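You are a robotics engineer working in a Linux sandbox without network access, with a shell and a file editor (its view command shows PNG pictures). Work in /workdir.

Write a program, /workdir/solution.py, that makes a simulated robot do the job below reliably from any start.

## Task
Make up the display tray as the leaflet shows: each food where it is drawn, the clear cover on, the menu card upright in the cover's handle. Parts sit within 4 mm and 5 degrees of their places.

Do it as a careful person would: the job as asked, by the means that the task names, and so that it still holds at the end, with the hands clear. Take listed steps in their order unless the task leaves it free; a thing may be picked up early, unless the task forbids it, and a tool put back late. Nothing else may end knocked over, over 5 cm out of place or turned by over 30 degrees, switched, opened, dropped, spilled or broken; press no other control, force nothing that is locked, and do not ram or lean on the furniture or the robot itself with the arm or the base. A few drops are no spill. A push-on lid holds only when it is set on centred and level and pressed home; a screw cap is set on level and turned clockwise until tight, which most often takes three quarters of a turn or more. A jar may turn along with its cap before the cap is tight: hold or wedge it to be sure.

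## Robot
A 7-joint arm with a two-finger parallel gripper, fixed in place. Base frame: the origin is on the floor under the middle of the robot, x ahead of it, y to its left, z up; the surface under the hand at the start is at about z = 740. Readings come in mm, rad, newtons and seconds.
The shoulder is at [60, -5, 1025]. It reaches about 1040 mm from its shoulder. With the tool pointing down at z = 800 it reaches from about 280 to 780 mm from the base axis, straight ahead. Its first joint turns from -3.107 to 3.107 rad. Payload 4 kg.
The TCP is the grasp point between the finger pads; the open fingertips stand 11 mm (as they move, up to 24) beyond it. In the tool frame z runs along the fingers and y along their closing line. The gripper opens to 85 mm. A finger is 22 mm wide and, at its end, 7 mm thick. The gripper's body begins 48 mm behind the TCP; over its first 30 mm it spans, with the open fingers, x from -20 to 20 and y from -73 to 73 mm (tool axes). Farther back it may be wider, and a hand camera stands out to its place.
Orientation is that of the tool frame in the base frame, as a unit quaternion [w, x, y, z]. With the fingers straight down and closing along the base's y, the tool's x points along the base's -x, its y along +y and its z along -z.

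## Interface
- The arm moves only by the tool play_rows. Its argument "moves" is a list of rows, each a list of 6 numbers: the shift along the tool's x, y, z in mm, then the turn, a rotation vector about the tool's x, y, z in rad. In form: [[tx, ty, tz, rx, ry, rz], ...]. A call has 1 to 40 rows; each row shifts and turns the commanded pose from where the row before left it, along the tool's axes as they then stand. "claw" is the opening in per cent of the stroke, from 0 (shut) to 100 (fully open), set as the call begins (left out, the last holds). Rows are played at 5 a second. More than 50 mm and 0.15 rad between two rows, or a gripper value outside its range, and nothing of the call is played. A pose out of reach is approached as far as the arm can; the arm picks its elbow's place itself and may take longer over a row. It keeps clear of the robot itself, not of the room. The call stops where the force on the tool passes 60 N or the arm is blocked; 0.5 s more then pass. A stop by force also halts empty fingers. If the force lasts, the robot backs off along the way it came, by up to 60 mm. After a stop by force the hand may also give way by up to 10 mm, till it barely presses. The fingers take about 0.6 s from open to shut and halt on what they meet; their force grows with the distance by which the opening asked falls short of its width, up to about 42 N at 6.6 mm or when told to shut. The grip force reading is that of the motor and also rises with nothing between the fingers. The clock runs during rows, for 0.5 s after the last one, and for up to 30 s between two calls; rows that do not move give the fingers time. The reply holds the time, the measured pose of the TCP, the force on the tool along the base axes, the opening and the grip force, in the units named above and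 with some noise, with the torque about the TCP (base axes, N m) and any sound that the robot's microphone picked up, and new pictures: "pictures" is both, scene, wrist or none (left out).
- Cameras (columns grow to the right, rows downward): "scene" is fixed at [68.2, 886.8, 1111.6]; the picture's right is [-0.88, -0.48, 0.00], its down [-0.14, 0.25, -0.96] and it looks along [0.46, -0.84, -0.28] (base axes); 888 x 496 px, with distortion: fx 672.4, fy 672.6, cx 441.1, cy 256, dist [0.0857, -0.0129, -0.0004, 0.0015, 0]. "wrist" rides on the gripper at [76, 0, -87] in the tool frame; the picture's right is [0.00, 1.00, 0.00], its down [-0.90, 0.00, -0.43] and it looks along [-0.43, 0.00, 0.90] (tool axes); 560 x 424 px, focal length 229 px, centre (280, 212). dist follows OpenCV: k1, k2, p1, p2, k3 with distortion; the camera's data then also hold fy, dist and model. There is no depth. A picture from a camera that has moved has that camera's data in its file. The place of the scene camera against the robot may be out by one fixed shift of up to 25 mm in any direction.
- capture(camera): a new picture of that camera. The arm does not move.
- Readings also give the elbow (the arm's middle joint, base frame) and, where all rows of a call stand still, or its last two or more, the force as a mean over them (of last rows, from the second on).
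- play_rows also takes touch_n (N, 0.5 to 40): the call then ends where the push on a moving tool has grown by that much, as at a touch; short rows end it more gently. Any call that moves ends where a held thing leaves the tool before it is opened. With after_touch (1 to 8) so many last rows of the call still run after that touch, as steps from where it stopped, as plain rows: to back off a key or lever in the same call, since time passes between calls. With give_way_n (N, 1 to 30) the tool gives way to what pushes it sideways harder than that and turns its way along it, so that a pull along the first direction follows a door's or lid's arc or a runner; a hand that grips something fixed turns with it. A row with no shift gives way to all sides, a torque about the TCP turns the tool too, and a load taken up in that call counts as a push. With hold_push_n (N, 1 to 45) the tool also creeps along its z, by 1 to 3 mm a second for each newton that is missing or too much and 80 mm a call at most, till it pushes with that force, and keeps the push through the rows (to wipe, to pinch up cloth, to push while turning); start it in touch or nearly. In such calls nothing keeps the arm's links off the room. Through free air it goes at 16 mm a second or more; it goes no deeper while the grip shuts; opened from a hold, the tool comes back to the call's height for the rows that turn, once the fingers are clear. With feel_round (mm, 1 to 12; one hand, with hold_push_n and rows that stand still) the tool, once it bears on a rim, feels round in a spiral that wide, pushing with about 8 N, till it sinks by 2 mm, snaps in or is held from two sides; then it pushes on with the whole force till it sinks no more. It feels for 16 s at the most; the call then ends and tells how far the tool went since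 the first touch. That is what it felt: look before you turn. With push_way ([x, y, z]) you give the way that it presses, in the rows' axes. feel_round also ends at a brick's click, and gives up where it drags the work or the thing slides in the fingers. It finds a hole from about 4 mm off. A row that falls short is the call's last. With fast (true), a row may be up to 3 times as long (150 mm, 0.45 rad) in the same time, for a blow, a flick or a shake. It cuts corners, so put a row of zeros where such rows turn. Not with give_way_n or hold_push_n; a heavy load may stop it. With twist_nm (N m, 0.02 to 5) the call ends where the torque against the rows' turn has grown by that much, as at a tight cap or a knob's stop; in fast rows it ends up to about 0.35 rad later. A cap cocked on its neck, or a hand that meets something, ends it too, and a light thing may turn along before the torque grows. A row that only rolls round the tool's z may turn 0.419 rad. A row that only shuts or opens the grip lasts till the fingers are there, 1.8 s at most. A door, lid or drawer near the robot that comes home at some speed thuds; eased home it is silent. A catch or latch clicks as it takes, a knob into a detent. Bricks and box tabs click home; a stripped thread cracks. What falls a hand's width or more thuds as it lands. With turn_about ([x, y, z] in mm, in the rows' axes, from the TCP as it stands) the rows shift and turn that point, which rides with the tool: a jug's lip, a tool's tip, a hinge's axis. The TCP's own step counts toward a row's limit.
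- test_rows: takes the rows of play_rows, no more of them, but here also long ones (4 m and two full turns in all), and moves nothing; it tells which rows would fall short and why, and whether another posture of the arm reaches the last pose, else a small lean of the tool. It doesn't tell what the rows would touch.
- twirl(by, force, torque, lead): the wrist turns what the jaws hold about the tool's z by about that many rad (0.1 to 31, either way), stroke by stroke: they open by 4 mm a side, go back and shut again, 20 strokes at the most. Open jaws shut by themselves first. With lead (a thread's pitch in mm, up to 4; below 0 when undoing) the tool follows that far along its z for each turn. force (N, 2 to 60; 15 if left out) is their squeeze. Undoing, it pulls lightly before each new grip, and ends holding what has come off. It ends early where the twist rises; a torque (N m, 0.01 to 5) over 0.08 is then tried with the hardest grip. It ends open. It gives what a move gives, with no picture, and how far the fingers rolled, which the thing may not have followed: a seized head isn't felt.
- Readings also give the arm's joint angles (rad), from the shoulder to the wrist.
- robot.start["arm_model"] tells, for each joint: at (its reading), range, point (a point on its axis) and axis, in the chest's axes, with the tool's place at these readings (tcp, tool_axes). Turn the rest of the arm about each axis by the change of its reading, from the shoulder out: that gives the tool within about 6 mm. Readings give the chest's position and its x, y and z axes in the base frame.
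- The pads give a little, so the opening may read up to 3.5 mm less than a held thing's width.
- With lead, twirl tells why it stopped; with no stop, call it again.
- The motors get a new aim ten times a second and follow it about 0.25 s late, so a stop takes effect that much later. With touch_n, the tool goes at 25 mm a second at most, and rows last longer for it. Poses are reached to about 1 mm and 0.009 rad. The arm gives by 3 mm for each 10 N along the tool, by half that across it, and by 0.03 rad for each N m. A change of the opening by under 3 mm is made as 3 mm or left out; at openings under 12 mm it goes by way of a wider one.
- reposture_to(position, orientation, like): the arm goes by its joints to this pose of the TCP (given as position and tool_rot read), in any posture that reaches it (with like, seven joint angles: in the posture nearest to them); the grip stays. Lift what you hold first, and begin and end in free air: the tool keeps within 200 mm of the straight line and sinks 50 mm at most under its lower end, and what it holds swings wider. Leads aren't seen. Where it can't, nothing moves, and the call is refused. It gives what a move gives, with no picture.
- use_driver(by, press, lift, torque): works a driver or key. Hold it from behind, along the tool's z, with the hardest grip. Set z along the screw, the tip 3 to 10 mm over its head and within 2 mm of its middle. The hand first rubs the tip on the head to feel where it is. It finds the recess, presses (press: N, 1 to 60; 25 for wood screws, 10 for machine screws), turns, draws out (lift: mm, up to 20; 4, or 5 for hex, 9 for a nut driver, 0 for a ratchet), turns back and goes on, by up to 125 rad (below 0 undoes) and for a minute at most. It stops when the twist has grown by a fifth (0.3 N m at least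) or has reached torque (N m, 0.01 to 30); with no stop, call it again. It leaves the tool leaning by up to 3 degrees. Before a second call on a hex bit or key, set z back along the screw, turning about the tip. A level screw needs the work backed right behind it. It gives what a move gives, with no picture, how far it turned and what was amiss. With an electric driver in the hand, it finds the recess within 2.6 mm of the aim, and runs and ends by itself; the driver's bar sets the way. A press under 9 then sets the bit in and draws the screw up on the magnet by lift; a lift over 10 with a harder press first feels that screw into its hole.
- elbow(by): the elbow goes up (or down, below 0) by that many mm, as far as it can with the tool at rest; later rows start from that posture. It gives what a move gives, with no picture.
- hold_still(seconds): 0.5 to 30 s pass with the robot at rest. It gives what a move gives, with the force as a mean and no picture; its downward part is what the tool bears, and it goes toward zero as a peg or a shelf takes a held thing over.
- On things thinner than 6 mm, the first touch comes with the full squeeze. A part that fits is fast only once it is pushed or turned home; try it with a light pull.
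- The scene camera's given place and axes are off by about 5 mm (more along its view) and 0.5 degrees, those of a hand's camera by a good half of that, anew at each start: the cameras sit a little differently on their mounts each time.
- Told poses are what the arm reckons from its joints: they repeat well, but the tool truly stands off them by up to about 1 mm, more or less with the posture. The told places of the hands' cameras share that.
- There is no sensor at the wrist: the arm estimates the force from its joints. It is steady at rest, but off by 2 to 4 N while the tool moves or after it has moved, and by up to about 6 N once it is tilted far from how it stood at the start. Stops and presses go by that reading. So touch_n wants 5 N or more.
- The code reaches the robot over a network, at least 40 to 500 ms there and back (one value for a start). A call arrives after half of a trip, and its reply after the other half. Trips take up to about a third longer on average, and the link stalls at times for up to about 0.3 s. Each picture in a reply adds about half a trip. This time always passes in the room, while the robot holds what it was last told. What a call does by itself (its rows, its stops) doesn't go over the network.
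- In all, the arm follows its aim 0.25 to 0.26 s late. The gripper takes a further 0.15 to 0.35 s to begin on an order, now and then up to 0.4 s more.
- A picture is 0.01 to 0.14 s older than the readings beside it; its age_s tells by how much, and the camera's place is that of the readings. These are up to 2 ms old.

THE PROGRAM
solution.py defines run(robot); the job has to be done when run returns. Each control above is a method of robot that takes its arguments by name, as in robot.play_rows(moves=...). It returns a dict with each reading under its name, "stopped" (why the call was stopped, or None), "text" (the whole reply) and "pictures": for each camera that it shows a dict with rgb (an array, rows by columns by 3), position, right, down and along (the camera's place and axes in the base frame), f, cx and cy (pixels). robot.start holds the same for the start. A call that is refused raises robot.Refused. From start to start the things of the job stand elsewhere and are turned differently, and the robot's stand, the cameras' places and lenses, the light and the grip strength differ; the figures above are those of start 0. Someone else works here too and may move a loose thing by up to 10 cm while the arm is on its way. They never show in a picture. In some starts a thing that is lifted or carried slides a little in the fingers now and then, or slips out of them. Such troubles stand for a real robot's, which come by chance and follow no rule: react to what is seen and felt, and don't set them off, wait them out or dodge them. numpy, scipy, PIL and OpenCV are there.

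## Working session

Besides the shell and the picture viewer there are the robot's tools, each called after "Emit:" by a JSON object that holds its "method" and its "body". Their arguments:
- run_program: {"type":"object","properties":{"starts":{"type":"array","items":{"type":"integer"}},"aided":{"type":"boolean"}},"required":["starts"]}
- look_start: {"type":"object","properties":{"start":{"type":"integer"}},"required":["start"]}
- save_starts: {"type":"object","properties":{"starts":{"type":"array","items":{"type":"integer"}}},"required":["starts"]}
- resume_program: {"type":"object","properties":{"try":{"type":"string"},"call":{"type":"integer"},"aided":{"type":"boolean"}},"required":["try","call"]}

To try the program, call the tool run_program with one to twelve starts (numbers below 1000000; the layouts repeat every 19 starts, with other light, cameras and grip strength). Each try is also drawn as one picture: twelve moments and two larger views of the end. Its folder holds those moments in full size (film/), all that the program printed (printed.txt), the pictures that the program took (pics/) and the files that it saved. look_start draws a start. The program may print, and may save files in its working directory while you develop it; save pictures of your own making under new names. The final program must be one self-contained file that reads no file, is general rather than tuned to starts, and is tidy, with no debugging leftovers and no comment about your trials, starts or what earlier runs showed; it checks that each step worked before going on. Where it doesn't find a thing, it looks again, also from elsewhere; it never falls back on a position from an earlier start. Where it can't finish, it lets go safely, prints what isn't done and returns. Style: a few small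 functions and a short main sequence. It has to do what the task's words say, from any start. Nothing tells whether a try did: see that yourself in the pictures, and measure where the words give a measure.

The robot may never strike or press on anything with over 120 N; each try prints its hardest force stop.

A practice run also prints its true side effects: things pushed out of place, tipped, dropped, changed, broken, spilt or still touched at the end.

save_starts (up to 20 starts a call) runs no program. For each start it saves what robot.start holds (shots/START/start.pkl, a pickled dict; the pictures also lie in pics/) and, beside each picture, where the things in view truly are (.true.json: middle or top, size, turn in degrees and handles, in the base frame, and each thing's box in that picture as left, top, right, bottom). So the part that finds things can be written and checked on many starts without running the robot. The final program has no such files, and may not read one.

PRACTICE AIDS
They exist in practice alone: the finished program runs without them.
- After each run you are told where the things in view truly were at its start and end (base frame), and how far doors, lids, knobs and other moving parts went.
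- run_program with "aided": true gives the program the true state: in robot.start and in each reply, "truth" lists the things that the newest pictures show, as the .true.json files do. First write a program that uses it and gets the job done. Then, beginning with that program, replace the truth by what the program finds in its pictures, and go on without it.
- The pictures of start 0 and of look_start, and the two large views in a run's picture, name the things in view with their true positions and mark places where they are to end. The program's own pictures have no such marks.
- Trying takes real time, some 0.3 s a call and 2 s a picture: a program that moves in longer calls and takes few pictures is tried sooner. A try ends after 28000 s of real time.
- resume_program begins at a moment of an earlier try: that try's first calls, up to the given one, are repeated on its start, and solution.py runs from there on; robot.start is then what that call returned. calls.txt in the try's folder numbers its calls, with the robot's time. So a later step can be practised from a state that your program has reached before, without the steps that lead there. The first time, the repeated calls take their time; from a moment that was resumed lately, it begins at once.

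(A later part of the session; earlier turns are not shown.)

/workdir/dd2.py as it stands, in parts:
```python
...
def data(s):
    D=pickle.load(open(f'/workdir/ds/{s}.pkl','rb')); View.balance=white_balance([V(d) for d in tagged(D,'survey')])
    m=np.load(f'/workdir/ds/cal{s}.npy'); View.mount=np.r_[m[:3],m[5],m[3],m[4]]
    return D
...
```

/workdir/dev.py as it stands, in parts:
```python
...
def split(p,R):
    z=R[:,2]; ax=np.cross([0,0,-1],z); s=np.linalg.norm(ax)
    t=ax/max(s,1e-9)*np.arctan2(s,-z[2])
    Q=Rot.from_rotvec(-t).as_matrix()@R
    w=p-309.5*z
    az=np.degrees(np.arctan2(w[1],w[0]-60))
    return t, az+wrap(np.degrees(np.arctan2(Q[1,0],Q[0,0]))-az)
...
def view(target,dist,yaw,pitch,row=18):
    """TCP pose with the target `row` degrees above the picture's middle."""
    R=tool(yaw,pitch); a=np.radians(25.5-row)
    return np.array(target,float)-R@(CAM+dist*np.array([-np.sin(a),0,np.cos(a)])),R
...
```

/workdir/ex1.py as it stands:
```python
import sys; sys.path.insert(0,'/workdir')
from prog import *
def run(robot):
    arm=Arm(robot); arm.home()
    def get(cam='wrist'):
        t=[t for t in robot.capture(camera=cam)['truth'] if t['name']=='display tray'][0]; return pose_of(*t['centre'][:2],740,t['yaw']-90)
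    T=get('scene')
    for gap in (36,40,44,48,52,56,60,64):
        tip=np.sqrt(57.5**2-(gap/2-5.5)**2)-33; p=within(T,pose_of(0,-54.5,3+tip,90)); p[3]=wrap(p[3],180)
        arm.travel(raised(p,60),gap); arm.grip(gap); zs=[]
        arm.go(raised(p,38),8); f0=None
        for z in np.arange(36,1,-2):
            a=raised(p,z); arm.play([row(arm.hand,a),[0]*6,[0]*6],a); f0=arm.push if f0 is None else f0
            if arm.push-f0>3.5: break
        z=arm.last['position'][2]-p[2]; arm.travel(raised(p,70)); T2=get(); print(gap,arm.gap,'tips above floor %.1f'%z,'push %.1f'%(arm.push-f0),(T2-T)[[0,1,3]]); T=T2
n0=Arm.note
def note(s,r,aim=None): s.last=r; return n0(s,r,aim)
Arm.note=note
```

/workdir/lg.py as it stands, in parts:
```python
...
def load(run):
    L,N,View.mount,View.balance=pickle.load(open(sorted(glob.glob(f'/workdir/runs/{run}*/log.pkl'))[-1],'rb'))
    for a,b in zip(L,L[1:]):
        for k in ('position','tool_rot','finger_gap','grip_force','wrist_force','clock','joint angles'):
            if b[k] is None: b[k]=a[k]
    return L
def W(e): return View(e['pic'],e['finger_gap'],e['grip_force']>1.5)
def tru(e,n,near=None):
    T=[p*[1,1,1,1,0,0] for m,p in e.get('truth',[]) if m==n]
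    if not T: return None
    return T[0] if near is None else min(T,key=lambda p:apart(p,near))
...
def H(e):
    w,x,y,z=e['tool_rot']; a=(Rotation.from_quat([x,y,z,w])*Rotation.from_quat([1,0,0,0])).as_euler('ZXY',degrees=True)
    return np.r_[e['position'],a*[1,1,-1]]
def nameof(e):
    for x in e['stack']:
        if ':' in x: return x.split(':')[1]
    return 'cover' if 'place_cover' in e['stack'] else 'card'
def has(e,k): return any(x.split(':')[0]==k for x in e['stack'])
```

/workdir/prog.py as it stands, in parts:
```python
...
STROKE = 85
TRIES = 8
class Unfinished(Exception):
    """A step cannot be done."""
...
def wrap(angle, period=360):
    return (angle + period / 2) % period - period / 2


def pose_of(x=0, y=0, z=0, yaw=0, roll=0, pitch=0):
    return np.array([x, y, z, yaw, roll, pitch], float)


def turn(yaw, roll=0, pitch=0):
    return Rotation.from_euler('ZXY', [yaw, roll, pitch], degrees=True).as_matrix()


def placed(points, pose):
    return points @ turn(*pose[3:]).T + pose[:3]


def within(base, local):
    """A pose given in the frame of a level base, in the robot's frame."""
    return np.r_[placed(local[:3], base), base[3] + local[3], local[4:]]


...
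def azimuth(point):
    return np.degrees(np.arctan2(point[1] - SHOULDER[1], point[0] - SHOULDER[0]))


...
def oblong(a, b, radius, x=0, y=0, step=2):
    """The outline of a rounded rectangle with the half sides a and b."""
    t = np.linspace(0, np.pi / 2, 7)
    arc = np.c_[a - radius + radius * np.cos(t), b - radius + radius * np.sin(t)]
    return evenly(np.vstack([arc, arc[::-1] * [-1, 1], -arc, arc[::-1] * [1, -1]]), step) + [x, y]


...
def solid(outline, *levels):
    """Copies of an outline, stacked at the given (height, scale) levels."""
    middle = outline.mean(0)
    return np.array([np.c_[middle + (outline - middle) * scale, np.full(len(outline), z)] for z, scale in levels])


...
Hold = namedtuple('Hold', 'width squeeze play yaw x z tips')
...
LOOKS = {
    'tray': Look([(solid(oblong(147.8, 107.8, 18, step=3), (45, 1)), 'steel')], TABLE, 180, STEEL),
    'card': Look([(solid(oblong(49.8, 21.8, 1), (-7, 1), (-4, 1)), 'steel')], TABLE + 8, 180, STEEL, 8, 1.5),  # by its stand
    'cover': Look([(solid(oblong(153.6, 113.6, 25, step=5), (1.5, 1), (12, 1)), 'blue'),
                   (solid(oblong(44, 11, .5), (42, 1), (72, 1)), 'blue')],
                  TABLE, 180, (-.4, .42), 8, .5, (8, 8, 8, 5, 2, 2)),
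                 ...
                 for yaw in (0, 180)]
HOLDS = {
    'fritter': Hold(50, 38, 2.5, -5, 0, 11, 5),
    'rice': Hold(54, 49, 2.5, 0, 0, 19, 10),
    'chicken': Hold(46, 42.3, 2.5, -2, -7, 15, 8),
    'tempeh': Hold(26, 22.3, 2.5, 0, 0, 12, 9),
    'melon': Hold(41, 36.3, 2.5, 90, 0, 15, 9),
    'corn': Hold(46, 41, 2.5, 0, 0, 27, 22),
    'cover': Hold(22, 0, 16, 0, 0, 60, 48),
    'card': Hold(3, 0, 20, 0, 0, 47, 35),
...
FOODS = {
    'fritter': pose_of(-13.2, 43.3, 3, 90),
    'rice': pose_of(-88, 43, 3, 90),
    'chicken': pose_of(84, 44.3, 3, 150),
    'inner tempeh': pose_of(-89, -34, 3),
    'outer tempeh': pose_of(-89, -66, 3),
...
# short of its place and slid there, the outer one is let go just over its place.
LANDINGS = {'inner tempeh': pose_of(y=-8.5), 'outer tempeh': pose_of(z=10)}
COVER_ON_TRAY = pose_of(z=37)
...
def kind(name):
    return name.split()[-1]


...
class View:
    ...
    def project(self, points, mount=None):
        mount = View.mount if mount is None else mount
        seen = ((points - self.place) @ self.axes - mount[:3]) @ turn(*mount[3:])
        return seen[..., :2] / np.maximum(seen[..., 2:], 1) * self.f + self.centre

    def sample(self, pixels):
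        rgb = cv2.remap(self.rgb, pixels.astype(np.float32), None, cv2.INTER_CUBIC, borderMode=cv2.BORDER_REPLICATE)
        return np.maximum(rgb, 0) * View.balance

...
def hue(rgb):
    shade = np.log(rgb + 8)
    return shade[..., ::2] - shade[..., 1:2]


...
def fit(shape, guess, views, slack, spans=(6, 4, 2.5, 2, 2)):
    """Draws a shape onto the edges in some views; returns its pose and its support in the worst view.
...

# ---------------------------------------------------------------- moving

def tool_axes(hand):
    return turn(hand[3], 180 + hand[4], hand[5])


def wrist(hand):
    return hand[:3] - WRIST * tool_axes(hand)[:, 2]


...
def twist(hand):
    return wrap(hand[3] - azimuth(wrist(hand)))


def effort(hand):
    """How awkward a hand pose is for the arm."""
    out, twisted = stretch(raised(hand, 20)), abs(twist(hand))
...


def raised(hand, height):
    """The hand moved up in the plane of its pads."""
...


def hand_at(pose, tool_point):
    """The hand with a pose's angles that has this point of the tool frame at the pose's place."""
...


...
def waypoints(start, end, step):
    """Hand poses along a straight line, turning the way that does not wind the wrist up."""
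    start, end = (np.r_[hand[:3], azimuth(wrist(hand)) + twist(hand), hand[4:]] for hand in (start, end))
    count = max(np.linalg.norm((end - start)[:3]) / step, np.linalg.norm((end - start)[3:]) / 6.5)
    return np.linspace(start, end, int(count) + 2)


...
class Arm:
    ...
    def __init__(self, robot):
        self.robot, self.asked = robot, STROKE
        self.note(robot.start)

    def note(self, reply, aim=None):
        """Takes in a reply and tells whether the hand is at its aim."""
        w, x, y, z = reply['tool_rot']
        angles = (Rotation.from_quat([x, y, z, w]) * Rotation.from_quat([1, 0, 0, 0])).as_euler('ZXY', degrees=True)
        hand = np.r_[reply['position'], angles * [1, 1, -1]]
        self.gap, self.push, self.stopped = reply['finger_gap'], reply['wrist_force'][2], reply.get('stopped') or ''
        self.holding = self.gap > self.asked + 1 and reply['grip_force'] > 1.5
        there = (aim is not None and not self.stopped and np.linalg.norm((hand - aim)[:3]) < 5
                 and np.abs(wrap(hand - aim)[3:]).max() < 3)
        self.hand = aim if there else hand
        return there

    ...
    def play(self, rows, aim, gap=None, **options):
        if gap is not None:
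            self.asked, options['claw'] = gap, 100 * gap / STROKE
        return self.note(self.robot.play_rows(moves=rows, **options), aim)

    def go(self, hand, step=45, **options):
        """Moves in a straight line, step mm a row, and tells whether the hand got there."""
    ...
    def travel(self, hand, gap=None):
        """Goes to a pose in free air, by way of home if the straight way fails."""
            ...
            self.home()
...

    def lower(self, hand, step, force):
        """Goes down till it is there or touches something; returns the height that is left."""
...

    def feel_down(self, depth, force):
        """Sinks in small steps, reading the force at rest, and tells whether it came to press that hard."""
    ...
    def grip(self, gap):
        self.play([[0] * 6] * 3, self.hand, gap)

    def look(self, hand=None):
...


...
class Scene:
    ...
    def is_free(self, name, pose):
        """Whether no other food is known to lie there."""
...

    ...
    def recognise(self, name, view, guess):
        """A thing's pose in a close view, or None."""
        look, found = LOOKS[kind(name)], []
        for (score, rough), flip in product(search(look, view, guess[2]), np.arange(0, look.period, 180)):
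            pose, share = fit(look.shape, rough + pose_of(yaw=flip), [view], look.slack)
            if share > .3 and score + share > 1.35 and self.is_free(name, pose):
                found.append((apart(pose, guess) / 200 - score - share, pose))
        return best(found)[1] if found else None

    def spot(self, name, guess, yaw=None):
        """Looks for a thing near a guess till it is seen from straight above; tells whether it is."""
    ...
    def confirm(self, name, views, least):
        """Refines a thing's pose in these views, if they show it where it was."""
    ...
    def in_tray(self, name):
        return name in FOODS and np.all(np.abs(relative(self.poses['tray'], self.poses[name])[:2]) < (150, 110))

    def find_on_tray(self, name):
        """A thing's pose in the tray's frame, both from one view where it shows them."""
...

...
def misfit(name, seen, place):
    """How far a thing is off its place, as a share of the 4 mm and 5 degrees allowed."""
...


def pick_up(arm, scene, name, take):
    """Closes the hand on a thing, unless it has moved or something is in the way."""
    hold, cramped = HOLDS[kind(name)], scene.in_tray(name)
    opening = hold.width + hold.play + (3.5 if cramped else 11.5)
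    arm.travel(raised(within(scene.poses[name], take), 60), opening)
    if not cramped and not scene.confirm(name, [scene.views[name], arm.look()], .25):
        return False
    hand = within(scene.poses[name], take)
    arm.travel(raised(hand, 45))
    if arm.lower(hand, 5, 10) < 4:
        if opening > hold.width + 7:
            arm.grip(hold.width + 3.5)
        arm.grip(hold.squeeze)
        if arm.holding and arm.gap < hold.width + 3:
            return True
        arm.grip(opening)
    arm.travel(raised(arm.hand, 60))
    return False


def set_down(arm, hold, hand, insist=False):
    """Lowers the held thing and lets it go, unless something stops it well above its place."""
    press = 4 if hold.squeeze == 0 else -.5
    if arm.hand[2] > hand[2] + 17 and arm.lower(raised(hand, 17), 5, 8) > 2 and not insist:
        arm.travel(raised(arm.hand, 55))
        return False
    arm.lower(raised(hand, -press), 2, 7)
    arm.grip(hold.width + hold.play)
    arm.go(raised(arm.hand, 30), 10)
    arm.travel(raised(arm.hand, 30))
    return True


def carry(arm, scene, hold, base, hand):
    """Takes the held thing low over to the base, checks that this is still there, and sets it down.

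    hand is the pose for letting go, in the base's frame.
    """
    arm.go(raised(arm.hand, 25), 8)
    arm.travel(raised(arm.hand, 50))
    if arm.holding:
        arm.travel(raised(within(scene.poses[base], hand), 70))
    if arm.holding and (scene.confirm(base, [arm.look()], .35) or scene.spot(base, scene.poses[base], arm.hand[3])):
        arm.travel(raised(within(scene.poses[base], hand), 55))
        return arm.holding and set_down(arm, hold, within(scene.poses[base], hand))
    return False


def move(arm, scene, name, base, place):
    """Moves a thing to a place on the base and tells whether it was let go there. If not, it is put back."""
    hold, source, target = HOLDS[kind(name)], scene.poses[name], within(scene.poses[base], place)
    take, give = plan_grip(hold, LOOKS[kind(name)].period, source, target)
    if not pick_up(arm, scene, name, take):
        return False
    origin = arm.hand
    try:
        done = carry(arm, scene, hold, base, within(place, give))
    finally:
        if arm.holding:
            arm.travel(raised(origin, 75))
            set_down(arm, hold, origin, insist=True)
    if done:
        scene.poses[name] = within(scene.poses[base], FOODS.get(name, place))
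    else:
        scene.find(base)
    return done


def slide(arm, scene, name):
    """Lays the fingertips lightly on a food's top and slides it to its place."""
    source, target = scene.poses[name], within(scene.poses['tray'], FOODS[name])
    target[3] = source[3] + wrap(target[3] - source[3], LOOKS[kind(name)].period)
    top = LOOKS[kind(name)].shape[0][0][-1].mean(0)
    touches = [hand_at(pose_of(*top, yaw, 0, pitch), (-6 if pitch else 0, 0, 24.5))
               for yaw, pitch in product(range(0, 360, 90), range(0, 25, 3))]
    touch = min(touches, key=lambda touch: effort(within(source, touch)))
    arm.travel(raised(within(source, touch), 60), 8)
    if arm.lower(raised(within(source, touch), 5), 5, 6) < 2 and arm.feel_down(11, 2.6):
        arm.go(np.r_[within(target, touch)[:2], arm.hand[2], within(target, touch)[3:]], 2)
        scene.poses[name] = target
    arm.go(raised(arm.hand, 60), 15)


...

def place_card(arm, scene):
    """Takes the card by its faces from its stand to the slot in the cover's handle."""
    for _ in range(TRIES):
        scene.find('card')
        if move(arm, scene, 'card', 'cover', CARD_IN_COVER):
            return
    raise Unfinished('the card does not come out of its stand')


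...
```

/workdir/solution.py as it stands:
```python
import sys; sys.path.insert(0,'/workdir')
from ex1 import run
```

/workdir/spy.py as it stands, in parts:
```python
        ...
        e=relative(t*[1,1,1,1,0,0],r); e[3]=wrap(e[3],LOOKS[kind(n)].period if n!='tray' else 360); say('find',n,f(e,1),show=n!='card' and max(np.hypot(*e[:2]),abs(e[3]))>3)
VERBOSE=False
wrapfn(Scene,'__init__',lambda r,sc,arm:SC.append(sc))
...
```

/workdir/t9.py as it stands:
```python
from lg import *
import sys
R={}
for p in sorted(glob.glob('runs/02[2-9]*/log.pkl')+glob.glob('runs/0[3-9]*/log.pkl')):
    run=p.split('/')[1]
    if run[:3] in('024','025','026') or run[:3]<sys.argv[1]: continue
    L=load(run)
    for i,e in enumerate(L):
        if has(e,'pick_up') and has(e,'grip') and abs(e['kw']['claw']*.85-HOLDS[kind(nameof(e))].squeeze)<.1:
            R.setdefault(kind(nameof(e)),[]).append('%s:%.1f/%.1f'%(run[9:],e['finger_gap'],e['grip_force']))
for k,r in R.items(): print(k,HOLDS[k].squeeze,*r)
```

View /workdir/v/leaf.png

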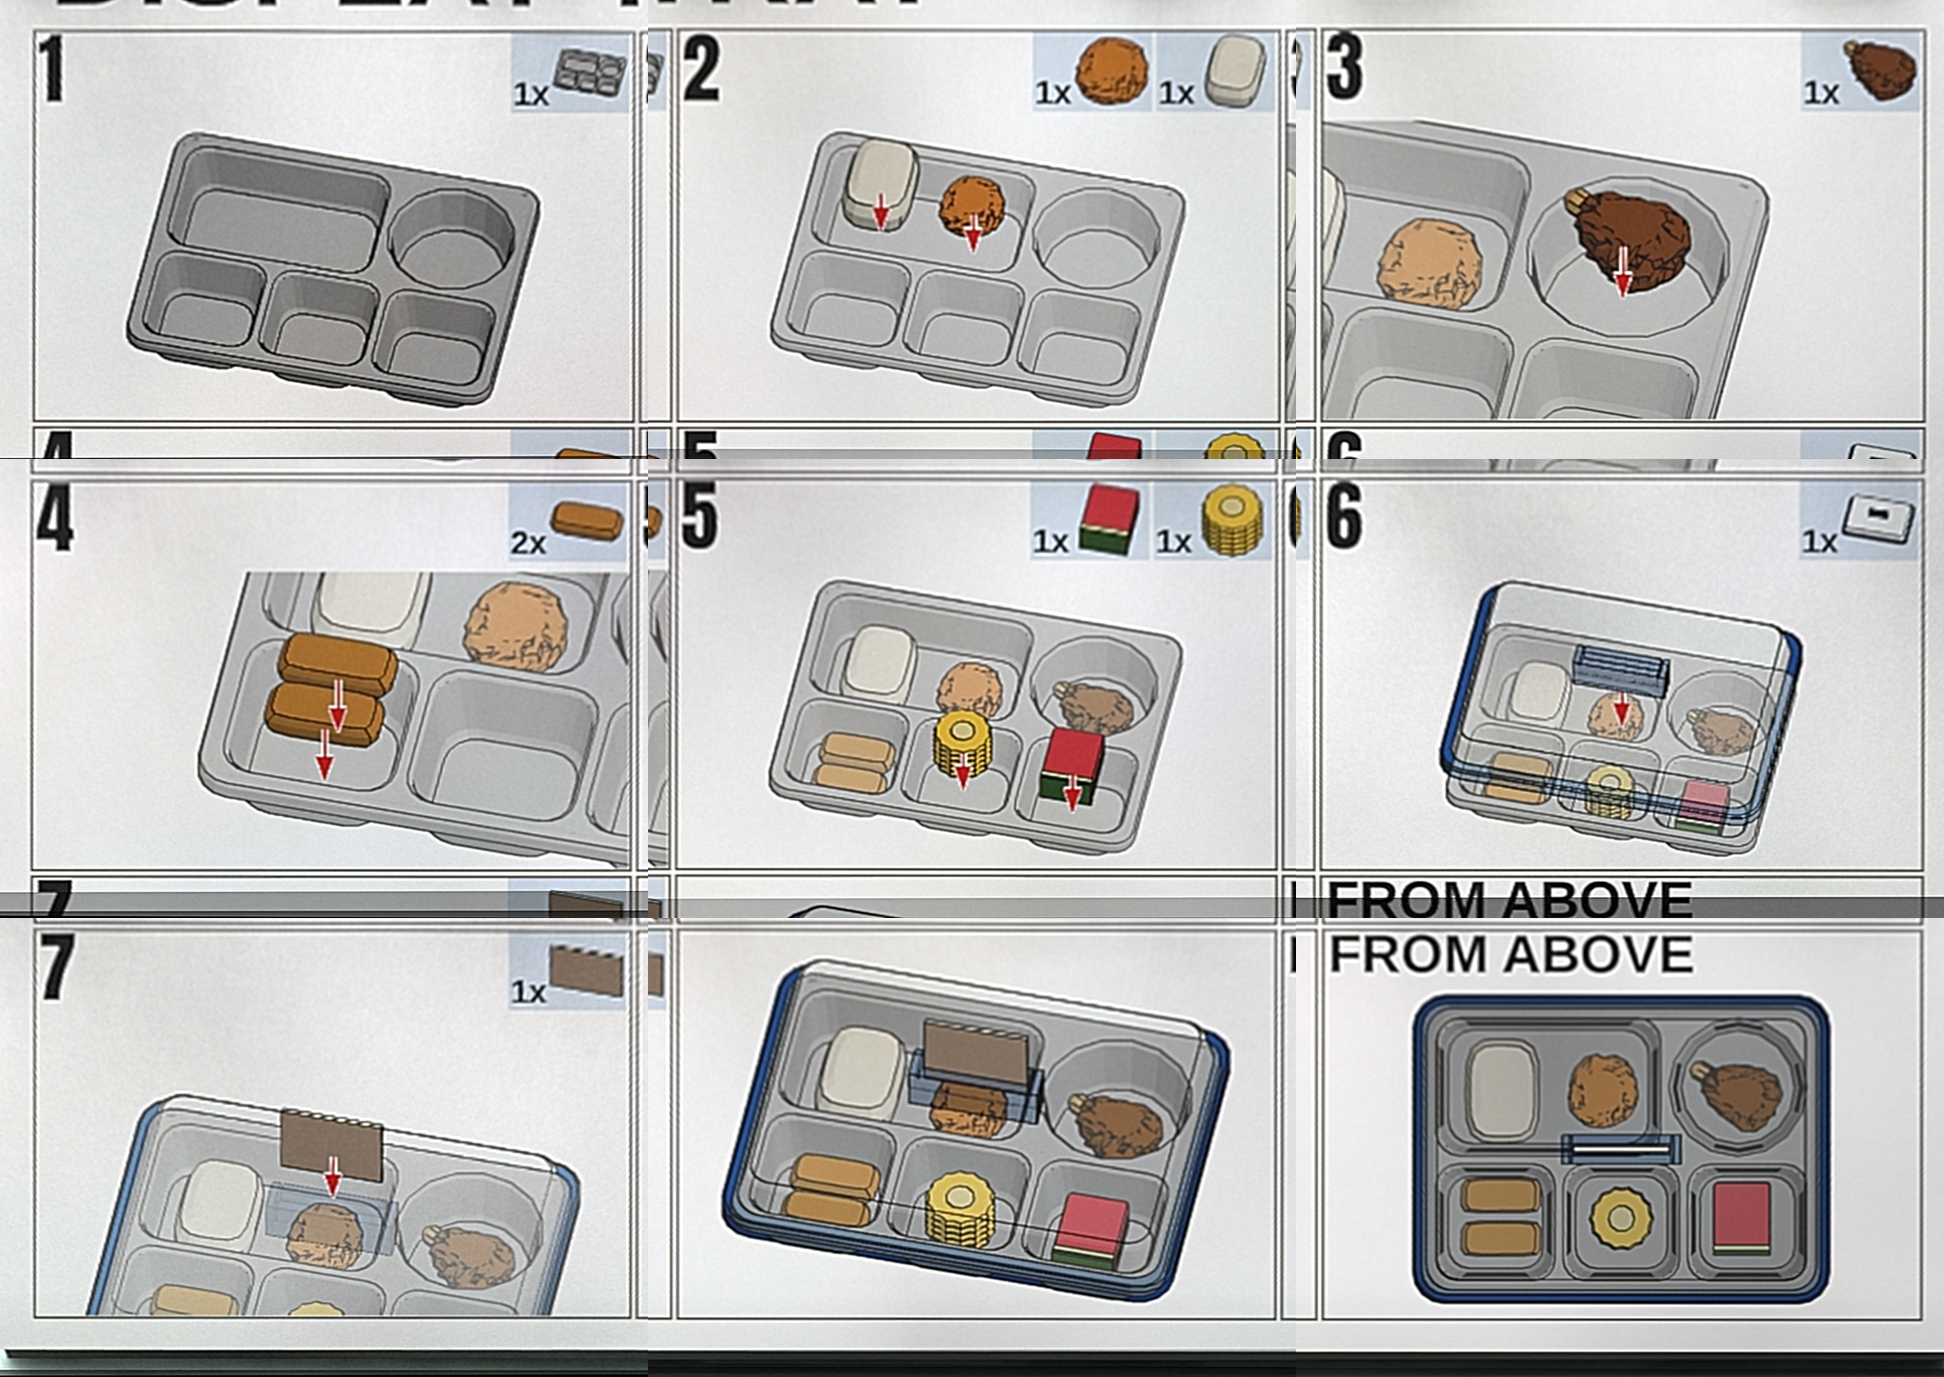

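```bash
cd /workdir && cp prog.py prog_a.py && python t9.py 023 && cat > t10.py <<'E'
from lg import *
import collections
R=collections.defaultdict(list)
for p in sorted(glob.glob('runs/02[37]*/log.pkl')):
    run=p.split('/')[1]; L=load(run); asked=85
    for i,e in enumerate(L):
        if 'claw' in e['kw']: asked=e['kw']['claw']*.85
        if e['call']=='play_rows' and not any(has(e,k) for k in('carry',)) :
            if all(abs(asked-h.squeeze)>.05 for h in HOLDS.values()):
                R[round(asked,1)].append((e['finger_gap']-asked,e['grip_force']))
for k in sorted(R):
    a=np.array(R[k]); print(k,len(a),'gap-asked',np.percentile(a[:,0],[0,5,50,95,100]),'force',np.percentile(a[:,1],[0,50,95,100]))
E
python t10.py
```

```text
fritter 38 19:40.7/5.4 21:40.1/7.1 33:40.8/6.1 20:40.2/7.4 21:40.8/6.0 22:35.2/18.9 25:40.4/5.5 33:40.8/6.0 36:40.3/6.4
rice 49 19:51.7/6.0 21:51.3/7.9 21:51.7/7.6 33:52.1/5.3 33:52.1/5.0 20:51.1/8.1 21:51.3/8.1 25:52.0/6.2 33:52.1/5.8 36:51.5/6.9
chicken 42.3 19:45.6/6.3 21:45.2/9.0 21:45.6/11.6 33:45.6/5.0 20:44.8/7.5 21:45.2/11.1 25:45.2/6.3 33:45.1/5.2 36:44.8/10.6
tempeh 22.3 19:24.3/5.5 19:24.7/6.3 21:24.8/7.7 21:24.8/7.5 21:24.8/7.4 21:22.8/1.4 21:22.8/1.9 21:22.4/0.5 33:24.7/5.6 33:24.7/5.3 20:24.8/8.3 20:24.8/7.3 21:24.8/9.0 21:24.8/9.3 25:25.2/6.6 25:24.8/6.1 33:25.2/4.8 33:25.2/4.9 36:24.3/10.2 36:24.3/9.5
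melon 36.3 19:38.8/5.8 33:39.1/5.6 20:38.1/9.8 21:38.8/8.1 25:38.8/6.6 33:39.1/6.5 36:38.7/6.4 36:38.4/7.2
corn 41 19:46.0/11.2 33:44.9/8.0 20:44.8/14.1 21:44.9/12.4 25:46.0/11.9 33:44.9/7.6 36:46.1/21.2
cover 0 19:22.0/24.1 20:22.0/43.7 21:22.4/33.9 25:22.0/24.7 33:25.2/17.8 33:25.2/19.7 33:24.5/20.1 36:22.1/36.8
card 0 19:2.7/18.7 20:2.8/38.6 21:2.7/28.7 25:2.8/19.9 33:3.1/14.7 36:3.2/24.4
6.5 6 gap-asked [-3.3  -2.33  0.7   0.77  0.8 ] force [ 0.    0.05 18.55 24.7 ]
8.0 313 gap-asked [-1.3 -1.  -0.3  0.8  0.8] force [0.  0.1 0.2 0.7]
23.0 52 gap-asked [-0.3 -0.3 -0.2 -0.2 -0.2] force [0.  0.1 0.2 0.2]
25.5 8 gap-asked [-0.4  -0.36  0.3   0.46  0.5 ] force [0.   0.1  0.43 0.5 ]
28.5 24 gap-asked [-0.6  -0.56  0.05  0.3   0.4 ] force [0.  0.1 0.1 0.2]
29.5 16 gap-asked [-0.4  -0.32  0.15  0.5   0.5 ] force [0.  0.  0.1 0.1]
32.0 42 gap-asked [0.  0.  0.3 0.3 0.3] force [0.   0.05 0.2  0.2 ]
34.5 21 gap-asked [-0.2 -0.2  0.1  0.3  0.3] force [0.  0.1 0.1 0.2]
40.0 48 gap-asked [-0.5  -0.46  0.1   0.5   0.5 ] force [0.  0.1 0.2 0.3]
43.5 12 gap-asked [-0.3  -0.3   0.15  0.4   0.4 ] force [0.  0.1 0.1 0.1]
44.5 7 gap-asked [-0.1  -0.07  0.3   0.4   0.4 ] force [0.  0.1 0.1 0.1]
47.0 8 gap-asked [-0.3 -0.3 -0.3  0.4  0.4] force [0.  0.1 0.1 0.1]
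48.5 77 gap-asked [-0.2 -0.2  0.5  0.7  0.8] force [0.   0.   0.12 0.2 ]
49.5 57 gap-asked [-1.  -1.   0.2  0.4  0.5] force [0.   0.1  0.12 0.2 ]
52.0 3 gap-asked [0.4 0.4 0.4 0.4 0.4] force [0.  0.1 0.1 0.1]
52.5 16 gap-asked [-0.1 -0.1  0.3  0.8  0.8] force [0.  0.  0.2 0.2]
53.5 9 gap-asked [-0.5 -0.5 -0.3 -0.2 -0.2] force [0.   0.   0.22 0.3 ]
55.0 27 gap-asked [-0.3 -0.3  0.5  0.7  0.7] force [0.   0.1  0.17 0.2 ]
56.5 17 gap-asked [-0.3 -0.3  0.4  0.6  0.6] force [0.  0.1 0.2 0.2]
57.5 9 gap-asked [-0.4 -0.4  0.5  0.6  0.6] force [0.   0.1  0.22 0.3 ]
60.0 50 gap-asked [-0.5  -0.37  0.3   0.9   0.9 ] force [0.  0.1 0.2 0.2]
64.0 56 gap-asked [-0.2  -0.1  -0.1   0.32  0.4 ] force [0.   0.1  0.12 0.2 ]
68.0 27 gap-asked [-0.2 -0.2  0.   0.9  0.9] force [0.  0.  0.1 0.1]
85 101 gap-asked [0.  0.  0.2 0.3 0.3] force [0.  0.1 0.2 0.2]
```

```bash
cd /workdir && for r in runs/03[01]*; do echo $r; cut -c1-260 $r/printed.txt | head -30; done; python - <<'E'
from lg import *
for p in sorted(glob.glob('runs/02[0-7]*/log.pkl')):
    run=p.split('/')[1]
    try: L=load(run)
    except Exception as x: continue
    for i,e in enumerate(L):
        if e['stopped'] and 'left' in e['stopped']: print(run,i,nameof(e),e['stopped'][:120],e['finger_gap'],e['grip_force'],np.round(e['position']),'next',L[i+1]['finger_gap'],L[i+1]['grip_force'])
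E
```

```text
runs/030_start15
[-2.1 -1.3]
44 50.1/0.0 47.6/0.8 44.5/2.2 > 44.5/1.7 [-0.2 -0.3]
44 50.1/0.0 47.6/1.0 44.5/1.7 > 44.5/1.6 [-0.4 -0.5]
44 45.2/1.7 > 44.9/2.1 [-0.6 -0.6]
44 44.9/1.8 > 44.9/1.7 [-0.1  0.2]
44 50.8/0.1 > 44.9/0.4 [-2.2 -0.1]
41 50.4/0.1 47.6/0.3 45.2/0.6 41.2/2.9 > 41.2/3.2 [-2.8 -0.1]
41 50.1/0.1 47.2/0.7 43.6/1.3 42.0/2.3 > 42.0/2.3 [-2.   0.2]
41 42.0/1.9 > 41.6/1.5 [-5.  -0.2]
41 41.6/1.5 > 41.2/1.5 [-5.3 -0. ]
38 39.6/2.6 > 39.6/2.1 [-5.  -0.2]
38 39.6/2.6 > 39.6/2.9 [-5.2 -0.2]
runs/030_start22
[2.5 1.1]
44 50.3/0.2 46.4/1.5 44.4/2.8 > 44.0/2.1 [0.  0.2]
44 50.0/0.0 47.3/0.9 43.5/3.2 > 43.5/2.7 [0.3 0.7]
44 42.3/4.0 > 42.3/3.3 [0.2 0. ]
44 44.9/1.8 > 44.9/1.7 [0.2 0.3]
44 42.3/3.4 > 42.3/3.9 [-0.2  0.3]
41 50.0/0.1 46.4/1.1 45.2/1.2 41.7/1.0 > 41.7/1.3 [-5.1 -0.1]
41 50.3/0.1 47.3/0.1 44.4/0.1 40.5/2.2 > 40.5/1.5 [-5.1 -0.2]
41 40.5/1.8 > 40.5/1.8 [-5.3  0. ]
41 41.7/1.6 > 41.7/1.3 [-5.2  0.3]
38 39.3/1.6 > 39.3/1.2 [-7.1 -0.4]
38 38.8/2.0 > 38.8/1.8 [-6.9 -0.7]
runs/031_start15
fritter 45/2>45/1.5 45/2>45/1.2 54/0>44/2.5 44/2>44/1.6 45/1>45/1.7 44/2>44/1.7 45/2>45/1.6 44/2>44/1.4 45/2>45/1.4 44/2>44/1.2 45/1>45/0.1!11 45/1>45/0.8 44/1>44/0.7 47/2>44/0.5 [-0.4, -0.7, -0.8, -2.0, -2.2, -2.5]
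rice 52/6 51/8 52/7 52/6 52/7 52/7 52/7 [-0.2, -0.4, -0.6]
chicken 46/9 46/9 46/9 46/9 46/9 46/9 [-0.1, -0.6]
tempeh 25/9 25/7 25/7 25/7 25/7 25/7 25/8 [0.1, -0.0, 0.1]
melon 39/7 39/7 39/7 39/7 39/7 39/7 [-0.1, 3.2]
corn 44/8 44/8 44/7 44/8 44/8 44/8 [-0.0, 0.4]
runs/031_start20
fritter 45/2>45/1.5 44/2>44/3.0 45/2>44/2.3 45/2>44/2.0 45/2>44/2.3 43/4>43/3.3 44/2>44/2.8 54/1>45/1.9 44/4>44/3.0 45/2>45/1.3 44/3>44/1.9 45/2>45/1.9 45/1>45/0.9 44/1>44/1.4 [0.3, 0.2, -0.1, -0.0, -3.1]
rice 51/7 51/8 51/8 51/9 51/8 51/9 51/8 [-0.0, 0.2, -0.0]
chicken 45/8 45/9 45/10 45/8 45/8 44/8 [-0.2, -0.6]
tempeh 22/1>22/0.1!3: 25/9 25/9>22/0.0!12 23/2 23/6 23/4 24/7 [0.0, 5.3, 1.7, 2.3]
melon 38/8 38/9 38/8 38/9 38/10 38/9 [0.2, -0.0]
corn 44/11 44/9 44/9 44/8 44/9 44/9 [-0.0, -0.0]
runs/031_start22
fritter 43/4>43/3.6 42/4>42/3.7 43/3>43/2.8 43/3>43/2.9 45/2>45/2.1 43/4>43/3.6 44/2>44/2.0 43/4>43/3.8 45/2>45/2.0 44/3>43/3.0 45/3>45/1.9 43/3>42/3.2 44/2>44/3.0 43/4>43/3.6 [0.2, 0.0, 0.2, 0.2, 0.6]
rice 51/10 51/9 51/10 51/8 51/9 51/8 51/9 [-0.4, -0.2, -0.2]
chicken 45/10 45/10 45/10 45/11 45/10 45/10 [0.8, 0.5]
tempeh 23/4>21/0.0!3: 25/11 25/11 25/11 25/11 25/9 25/10 [-0.0, 0.1, -0.0, -0.0]
melon 39/8 38/10 39/8 38/10 39/8 39/8 [-0.1, 0.1]
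corn 44/11 44/9 44/8 44/8 44/12 44/9 [0.7, -0.2]
022_start19 100 chicken stopped in row 9: the held thing left the tool; the commanded pose is now the measured one 42.6 0.0 [453. 395. 976.] next 42.6 0.1
022_start21 121 inner tempeh stopped in row 12: the held thing left the tool; the commanded pose is now the measured one 21.8 0.1 [ 428. -148. 1027.] next 22.1 0.2
022_start21 152 inner tempeh stopped in row 9: the held thing left the tool; the commanded pose is now the measured one 21.8 0.0 [ 382.   87. 1005.] next 21.8 0.0
022_start33 48 rice stopped in row 4: the held thing left the tool; the commanded pose is now the measured one 49.7 0.1 [622. 228. 800.] next 49.7 0.0
022_start33 99 inner tempeh stopped in row 3: the held thing left the tool; the commanded pose is now the measured one 22.1 0.1 [518. 200. 795.] next 22.1 0.1
023_start21 121 inner tempeh stopped in row 8: the held thing left the tool; the commanded pose is now the measured one 22.1 0.4 [ 292. -523.  781.] next 22.4 1.4
023_start33 48 rice stopped in row 4: the held thing left the tool; the commanded pose is now the measured one 48.7 0.1 [624. 228. 801.] next 48.7 0.1
```

```bash
cd /workdir && python - <<'E'
s=open('prog.py').read()
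def rep(a,b):
    global s
    assert s.count(a)==1,(s.count(a),a)
    s=s.replace(a,b)
rep("""    'fritter': Hold(50, 38, 2.5, -5, 0, 11, 5),
    'rice': Hold(54, 49, 2.5, 0, 0, 19, 10),
    'chicken': Hold(46, 42.3, 2.5, -2, -7, 15, 8),
    'tempeh': Hold(26, 22.3, 2.5, 0, 0, 12, 9),
    'melon': Hold(41, 36.3, 2.5, 90, 0, 15, 9),
    'corn': Hold(46, 41, 2.5, 0, 0, 27, 22),
""","""    'fritter': Hold(50, 44, 2.5, -5, 0, 11, 5),
    'rice': Hold(54, 49, 2.5, 0, 0, 19, 8),
    'chicken': Hold(46, 42.3, 2.5, -2, -7, 15, 6),
    'tempeh': Hold(26, 22.3, 2.5, 0, 0, 9.5, 5),
    'melon': Hold(41, 36.3, 2.5, 90, 0, 15, 8),
    'corn': Hold(46, 41, 2.5, 0, 0, 20, 12),
""")
rep("pose_of(y=-8.5), 'outer tempeh': pose_of(z=10)","pose_of(y=-12), 'outer tempeh': pose_of(z=13)")
rep("self.holding = self.gap > self.asked + 1 and reply['grip_force'] > 1.5","self.holding = self.gap > 1 and reply['grip_force'] > .45")
rep("        self.robot, self.asked = robot, STROKE\n","        self.robot = robot\n")
rep("            self.asked, options['claw'] = gap, 100 * gap / STROKE","            options['claw'] = 100 * gap / STROKE")
rep("self.play([[0] * 6] * 3, self.hand, gap)","self.play([[0] * 6] * 8, self.hand, gap)")
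rep('''    start, end = (np.r_[hand[:3], azimuth(wrist(hand)) + twist(hand), hand[4:]] for hand in (start, end))
    count = max(np.linalg.norm((end - start)[:3]) / step, np.linalg.norm((end - start)[3:]) / 6.5)
    return np.linspace(start, end, int(count) + 2)
''','''    start, end = (np.r_[hand[:3], azimuth(wrist(hand)) + twist(hand), turn(hand[3])[:2, :2] @ hand[4:]]
                  for hand in (start, end))
    count = max(np.linalg.norm((end - start)[:3]) / step, np.linalg.norm((end - start)[3:]) / 6.5)
    return [np.r_[at[:4], at[4:] @ turn(at[3])[:2, :2]] for at in np.linspace(start, end, int(count) + 2)]
''')
open('prog.py','w').write(s)
E
cat > t11.py <<'E'
from lg import *
import collections
R=collections.defaultdict(list)
for p in sorted(glob.glob('runs/02[37]*/log.pkl')):
    run=p.split('/')[1]; L=load(run)
    for i,e in enumerate(L):
        if 'pic' in e and e['stack'][-2:]==['pick_up:'+nameof(e),'look']:
            n=nameof(e); k=kind(n); look=LOOKS[k]
            j=max(j for j in range(i) if 'pic' in L[j] and has(L[j],'spot') and nameof(L[j])==n and ('spot:'+n) in L[j]['stack'])
            g=L[i-1]['poses'][n]; t=tru(e,k,g)
            if t is None: continue
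            out=[]
            for views in ([W(L[j])],[W(L[j]),W(e)],[W(e)]):
                q,sh=fit(look.shape,g,views,look.slack); d=(q-t)[:3]@tool_axes(pose_of(yaw=H(e)[3])); out+= [d[0],d[1],wrap(q[3]-t[3],min(look.period,180)),sh]
            R[k].append(out)
for k,a in R.items():
    a=np.array(a); print(k,len(a))
    for m,nm in enumerate(('top','joint','hover')): print('  ',nm,'mean',a[:,4*m:4*m+3].mean(0),'sd',a[:,4*m:4*m+3].std(0),'share min %.2f med %.2f'%(a[:,4*m+3].min(),np.median(a[:,4*m+3])))
E
python t11.py
```

```text
Traceback (most recent call last):
  File "/workdir/t11.py", line 10, in <module>
    g=L[i-1]['poses'][n]; t=tru(e,k,g)
      ~~~~~~^^^^^^^^^
KeyError: 'poses'
```

```bash
cd /workdir && sed -i "s/g=L\[i-1\]\['poses'\]\[n\]; t=tru(e,k,g)/t=g=tru(e,k,H(e))/; s/            out=\[\]/            out=[]; g=fit(look.shape,t,[W(L[j])],look.slack)[0]/" t11.py && python t11.py
```

```text
fritter 9
   top mean [ 0.01 -0.06 -0.06] sd [0.64 1.34 0.44] share min 0.84 med 0.90
   joint mean [0.1  0.02 0.07] sd [0.71 1.24 0.46] share min 0.48 med 0.71
   hover mean [ 0.57  0.3  -0.08] sd [1.03 1.03 1.08] share min 0.78 med 0.84
rice 9
   top mean [ 0.6  -0.03  0.06] sd [0.83 0.29 0.28] share min 0.49 med 0.68
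   joint mean [ 0.61  0.01 -0.02] sd [0.81 0.32 0.29] share min 0.51 med 0.68
   hover mean [0.61 0.06 0.13] sd [0.9  0.46 0.22] share min 0.85 med 0.87
chicken 9
   top mean [0.5  0.09 0.04] sd [0.29 0.74 0.15] share min 0.73 med 0.77
   joint mean [ 0.49  0.27 -0.26] sd [0.27 0.7  0.37] share min 0.20 med 0.53
   hover mean [ 0.43  0.81 -0.48] sd [0.25 0.47 0.53] share min 0.56 med 0.57
tempeh 16
   top mean [0.65 0.02 0.45] sd [0.83 0.49 0.27] share min 0.60 med 0.91
   joint mean [0.73 0.11 0.52] sd [0.81 0.4  0.29] share min 0.54 med 0.90
   hover mean [0.89 0.27 0.69] sd [0.79 0.32 0.38] share min 0.89 med 0.92
melon 10
   top mean [-0.69  0.46  0.14] sd [1.11 0.67 0.27] share min 0.92 med 0.95
   joint mean [-0.67  0.38  0.12] sd [1.05 0.5  0.27] share min 0.03 med 0.28
   hover mean [-0.37  0.31  0.08] sd [0.86 0.33 0.31] share min 0.48 med 0.65
corn 7
   top mean [1.19 0.15 0.11] sd [0.75 0.6  0.35] share min 0.57 med 0.82
   joint mean [1.18 0.18 0.13] sd [0.76 0.58 0.25] share min 0.58 med 0.78
   hover mean [ 0.98  0.26 -0.02] sd [0.78 0.47 0.76] share min 0.66 med 0.84
cover 8
   top mean [-0.24 -0.63 -0.02] sd [0.83 0.65 0.36] share min 0.79 med 0.97
   joint mean [-0.05 -0.51 -0.03] sd [0.71 0.67 0.35] share min 0.69 med 0.87
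   hover mean [ 0.23 -0.45  0.  ] sd [0.83 0.69 0.34] share min 0.87 med 0.96
card 6
   top mean [0.17 1.17 0.1 ] sd [0.79 1.31 0.28] share min 0.71 med 0.84
   joint mean [0.21 1.18 0.14] sd [0.79 1.3  0.31] share min 0.36 med 0.62
   hover mean [0.53 1.12 0.12] sd [0.93 1.31 0.43] share min 0.60 med 0.65
```

```bash
cd /workdir && cat > t12.py <<'E'
from lg import *
rows=[]
def stripe(view,pose,y):
    pts=np.c_[np.linspace(-16,16,12),np.full(12,y),np.full(12,25.5)]
    px=view.project(placed(pts,pose)); 
    return view.sample(px[None])[0]
def test(v,t,tag):
    look=LOOKS['melon']; out=[]
    for flip in (0,180):
        q,sh=fit(look.shape,t+pose_of(yaw=flip),[v],look.slack)
        h=[np.median(hue(stripe(v,q,y))[:,0]) for y in (22.5,-22.5)]
        out+=[sh,h[1]-h[0]]
    rows.append(out); 
    if out[0]<out[2]+.15 or out[1]<.4 or out[3]>-.3: print(tag,np.array(out))
for p in sorted(glob.glob('runs/02[237]*/log.pkl')):
    run=p.split('/')[1]; L=load(run)
    for i,e in enumerate(L):
        if 'pic' in e and 'spot:melon' in e['stack'] and tru(e,'melon') is not None: test(W(e),tru(e,'melon'),(run,i))
print(len(rows),np.percentile(rows,[0,50,100],axis=0))
D=data(0); print(sorted({d['tag'] for d in D}))
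E
python t12.py
```

```text
('027_start33', 154) [ 0.74  0.73  0.65 -0.74]
('027_start36', 210) [ 0.31  1.64  0.21 -1.57]
('027_start36', 230) [ 0.58  0.97  0.67 -0.89]
('027_start36', 290) [ 0.6   0.95  0.7  -0.87]
28 [[ 0.31  0.73  0.21 -1.57]
 [ 0.84  0.96  0.57 -0.87]
 [ 0.96  1.64  0.74 -0.74]]
['card:down', 'card:grip', 'card:hover', 'card:lift', 'card:over', 'card:placed', 'card:set', 'card:top', 'chicken:down', 'chicken:hover', 'chicken:lift', 'chicken:over', 'chicken:placed', 'chicken:set', 'chicken:top', 'corn:down', 'corn:hover', 'corn:lift', 'corn:over', 'corn:placed', 'corn:set', 'corn:top', 'cover:hover', 'cover:lift', 'cover:low', 'cover:over', 'cover:placed', 'cover:press', 'cover:set', 'cover:top', 'fritter:down', 'fritter:hover', 'fritter:lift', 'fritter:over', 'fritter:placed', 'fritter:set', 'fritter:top', 'melon:down', 'melon:hover', 'melon:lift', 'melon:over', 'melon:placed', 'melon:set', 'melon:top', 'rice:down', 'rice:hover', 'rice:lift', 'rice:over', 'rice:placed', 'rice:set', 'rice:top', 'survey', 'tempeh:down', 'tempeh:hover', 'tempeh:lift', 'tempeh:over', 'tempeh:placed', 'tempeh:pushed', 'tempeh:set', 'tempeh:top', 'tray']
```

```bash
cd /workdir && python - <<'E'
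s=open('prog.py').read()
def rep(a,b):
    global s
    assert s.count(a)==1,(s.count(a),a)
    s=s.replace(a,b)
rep("""HOLDS = {
""","""MELON_RIND = solid(oblong(16, .5, .5, y=22.5), (25.5, 1))
HOLDS = {
""")
rep('''# ---------------------------------------------------------------- moving
''','''def right_way_round(name, pose, view):
    """Tells the melon's two ends apart: the one with the rind is less red."""
    rind, flesh = (hue(view.sample(view.project(placed(MELON_RIND * [1, side, 1], pose))))[..., 0].mean() for side in (1, -1))
    return name != 'melon' or flesh > rind


# ---------------------------------------------------------------- moving
''')
rep("if share > .3 and score + share > 1.35 and self.is_free(name, pose):","if share > .3 and score + share > 1.35 and self.is_free(name, pose) and right_way_round(name, pose, view):")
rep("scene.confirm(name, [scene.views[name], arm.look()], .25)","scene.confirm(name, [arm.look()], .35)")
rep("arm.gap < hold.width + 3:","arm.gap < hold.width + 5:")
a=s.index("def set_down("); b=s.index("def move(")
s=s[:a]+'''def set_down(arm, hold, hand, insist=False):
    """Lowers the held thing and lets it go, unless something stops it well above its place."""
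    press = 4 if hold.squeeze == 0 else -.5
    if arm.hand[2] < hand[2] + 17 or arm.lower(raised(hand, 17), 5, 8) < 2:
        arm.lower(raised(hand, -press), 2, 7)
    if arm.hand[2] > hand[2] + 11 and not insist:
        arm.travel(raised(arm.hand, 55))
        return False
    arm.grip(hold.width + hold.play)
    arm.go(raised(arm.hand, 30), 10)
    arm.travel(raised(arm.hand, 30))
    return True


def carry(arm, scene, hold, base, hand):
    """Takes the held thing low over to the base, checks that this is still there, and sets it down.

    hand is the pose for letting go, in the base's frame. Where the thing meets a rim, it is tried a little aside.
    """
    arm.go(raised(arm.hand, 25), 8)
    arm.travel(raised(arm.hand, 50))
    for aside in ((0, 0), (0, 1.5), (0, -1.5), (2.5, 0), (-2.5, 0)):
        if arm.holding:
            arm.travel(raised(within(scene.poses[base], hand), 70))
        if not arm.holding or not (scene.confirm(base, [arm.look()], .35) or scene.spot(base, scene.poses[base], arm.hand[3])):
            break
        aim = within(scene.poses[base], hand + pose_of(*aside))
        arm.travel(raised(aim, 55))
        if arm.holding and set_down(arm, hold, aim):
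            return True
    return False


'''+s[b:]
a=s.index("def slide("); b=s.index("def place_card(")
s=s[:a]+'''def slide(arm, scene, name, place, force):
    """Lays the fingertips lightly on a thing's top and slides it to its place on the tray."""
    look, source, target = LOOKS[kind(name)], scene.poses[name] * [1, 1, 1, 1, 0, 0], within(scene.poses['tray'], place)
    target[3] = source[3] + wrap(target[3] - source[3], look.period)
    top = max((rings[-1].mean(0) for rings, _ in look.shape), key=lambda point: point[2])
    touches = [hand_at(pose_of(*top, yaw, 0, pitch), (-6 if pitch else 0, 0, 24.5))
               for yaw, pitch in product(range(0, 360, 90), range(0, 25, 3))]
    touch = min(touches, key=lambda touch: effort(within(source, touch)))
    arm.travel(raised(within(source, touch), 60), 8)
    if arm.lower(raised(within(source, touch), 5), 5, 6) < 2 and arm.feel_down(11, force):
        arm.go(np.r_[within(target, touch)[:2], arm.hand[2], within(target, touch)[3:]], 2)
        scene.poses[name] = target
    arm.go(raised(arm.hand, 60), 15)


def place_food(arm, scene, name, leeway):
    """Brings a food to its place and corrects it till it is well within what is allowed."""
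    place = FOODS[name]
    for attempt in range(TRIES):
        seen = scene.find_on_tray(name)
        if name == 'corn' and attempt > 2:
            seen[3] = place[3]       # it is round: only its kernels tell its turn
        off = misfit(name, seen, place)
        if off < min(leeway + .06 * attempt, .95):
            return
        if off < 5:
            slide(arm, scene, name, place, 2.6)
        else:
            move(arm, scene, name, 'tray', place + LANDINGS.get(name, 0))
    raise Unfinished(f'the {name} does not come to its place')


def place_cover(arm, scene):
    """Sets the cover on the tray, again and again till it is all the way down, and centres it."""
    for attempt in range(TRIES):
        seen = scene.find_on_tray('cover')
        off, level = misfit('cover', seen, COVER_ON_TRAY), np.abs(seen[4:]).max() < 1.3
        if level and off < .35 + .08 * attempt:
            return
        if level and off < 1.5:
            slide(arm, scene, 'cover', COVER_ON_TRAY, 4)
        else:
            move(arm, scene, 'cover', 'tray', COVER_ON_TRAY)
    raise Unfinished('the cover does not sit on the tray')


'''+s[b:]
rep("return name in FOODS and np.all(","return name in FOODS and np.all(") 
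open('prog.py','w').write(s)
E
printf "import sys; sys.path.insert(0,'/workdir')\nfrom spy import run\n" > solution.py; sed -i 's/^VERBOSE=False/VERBOSE=True/' spy.py; python -c "import spy"; cat judge.py | head -50
```

```text
# judges runs from their logs' last truths or from the printed end state
import sys,re,glob,numpy as np
from prog import *
```

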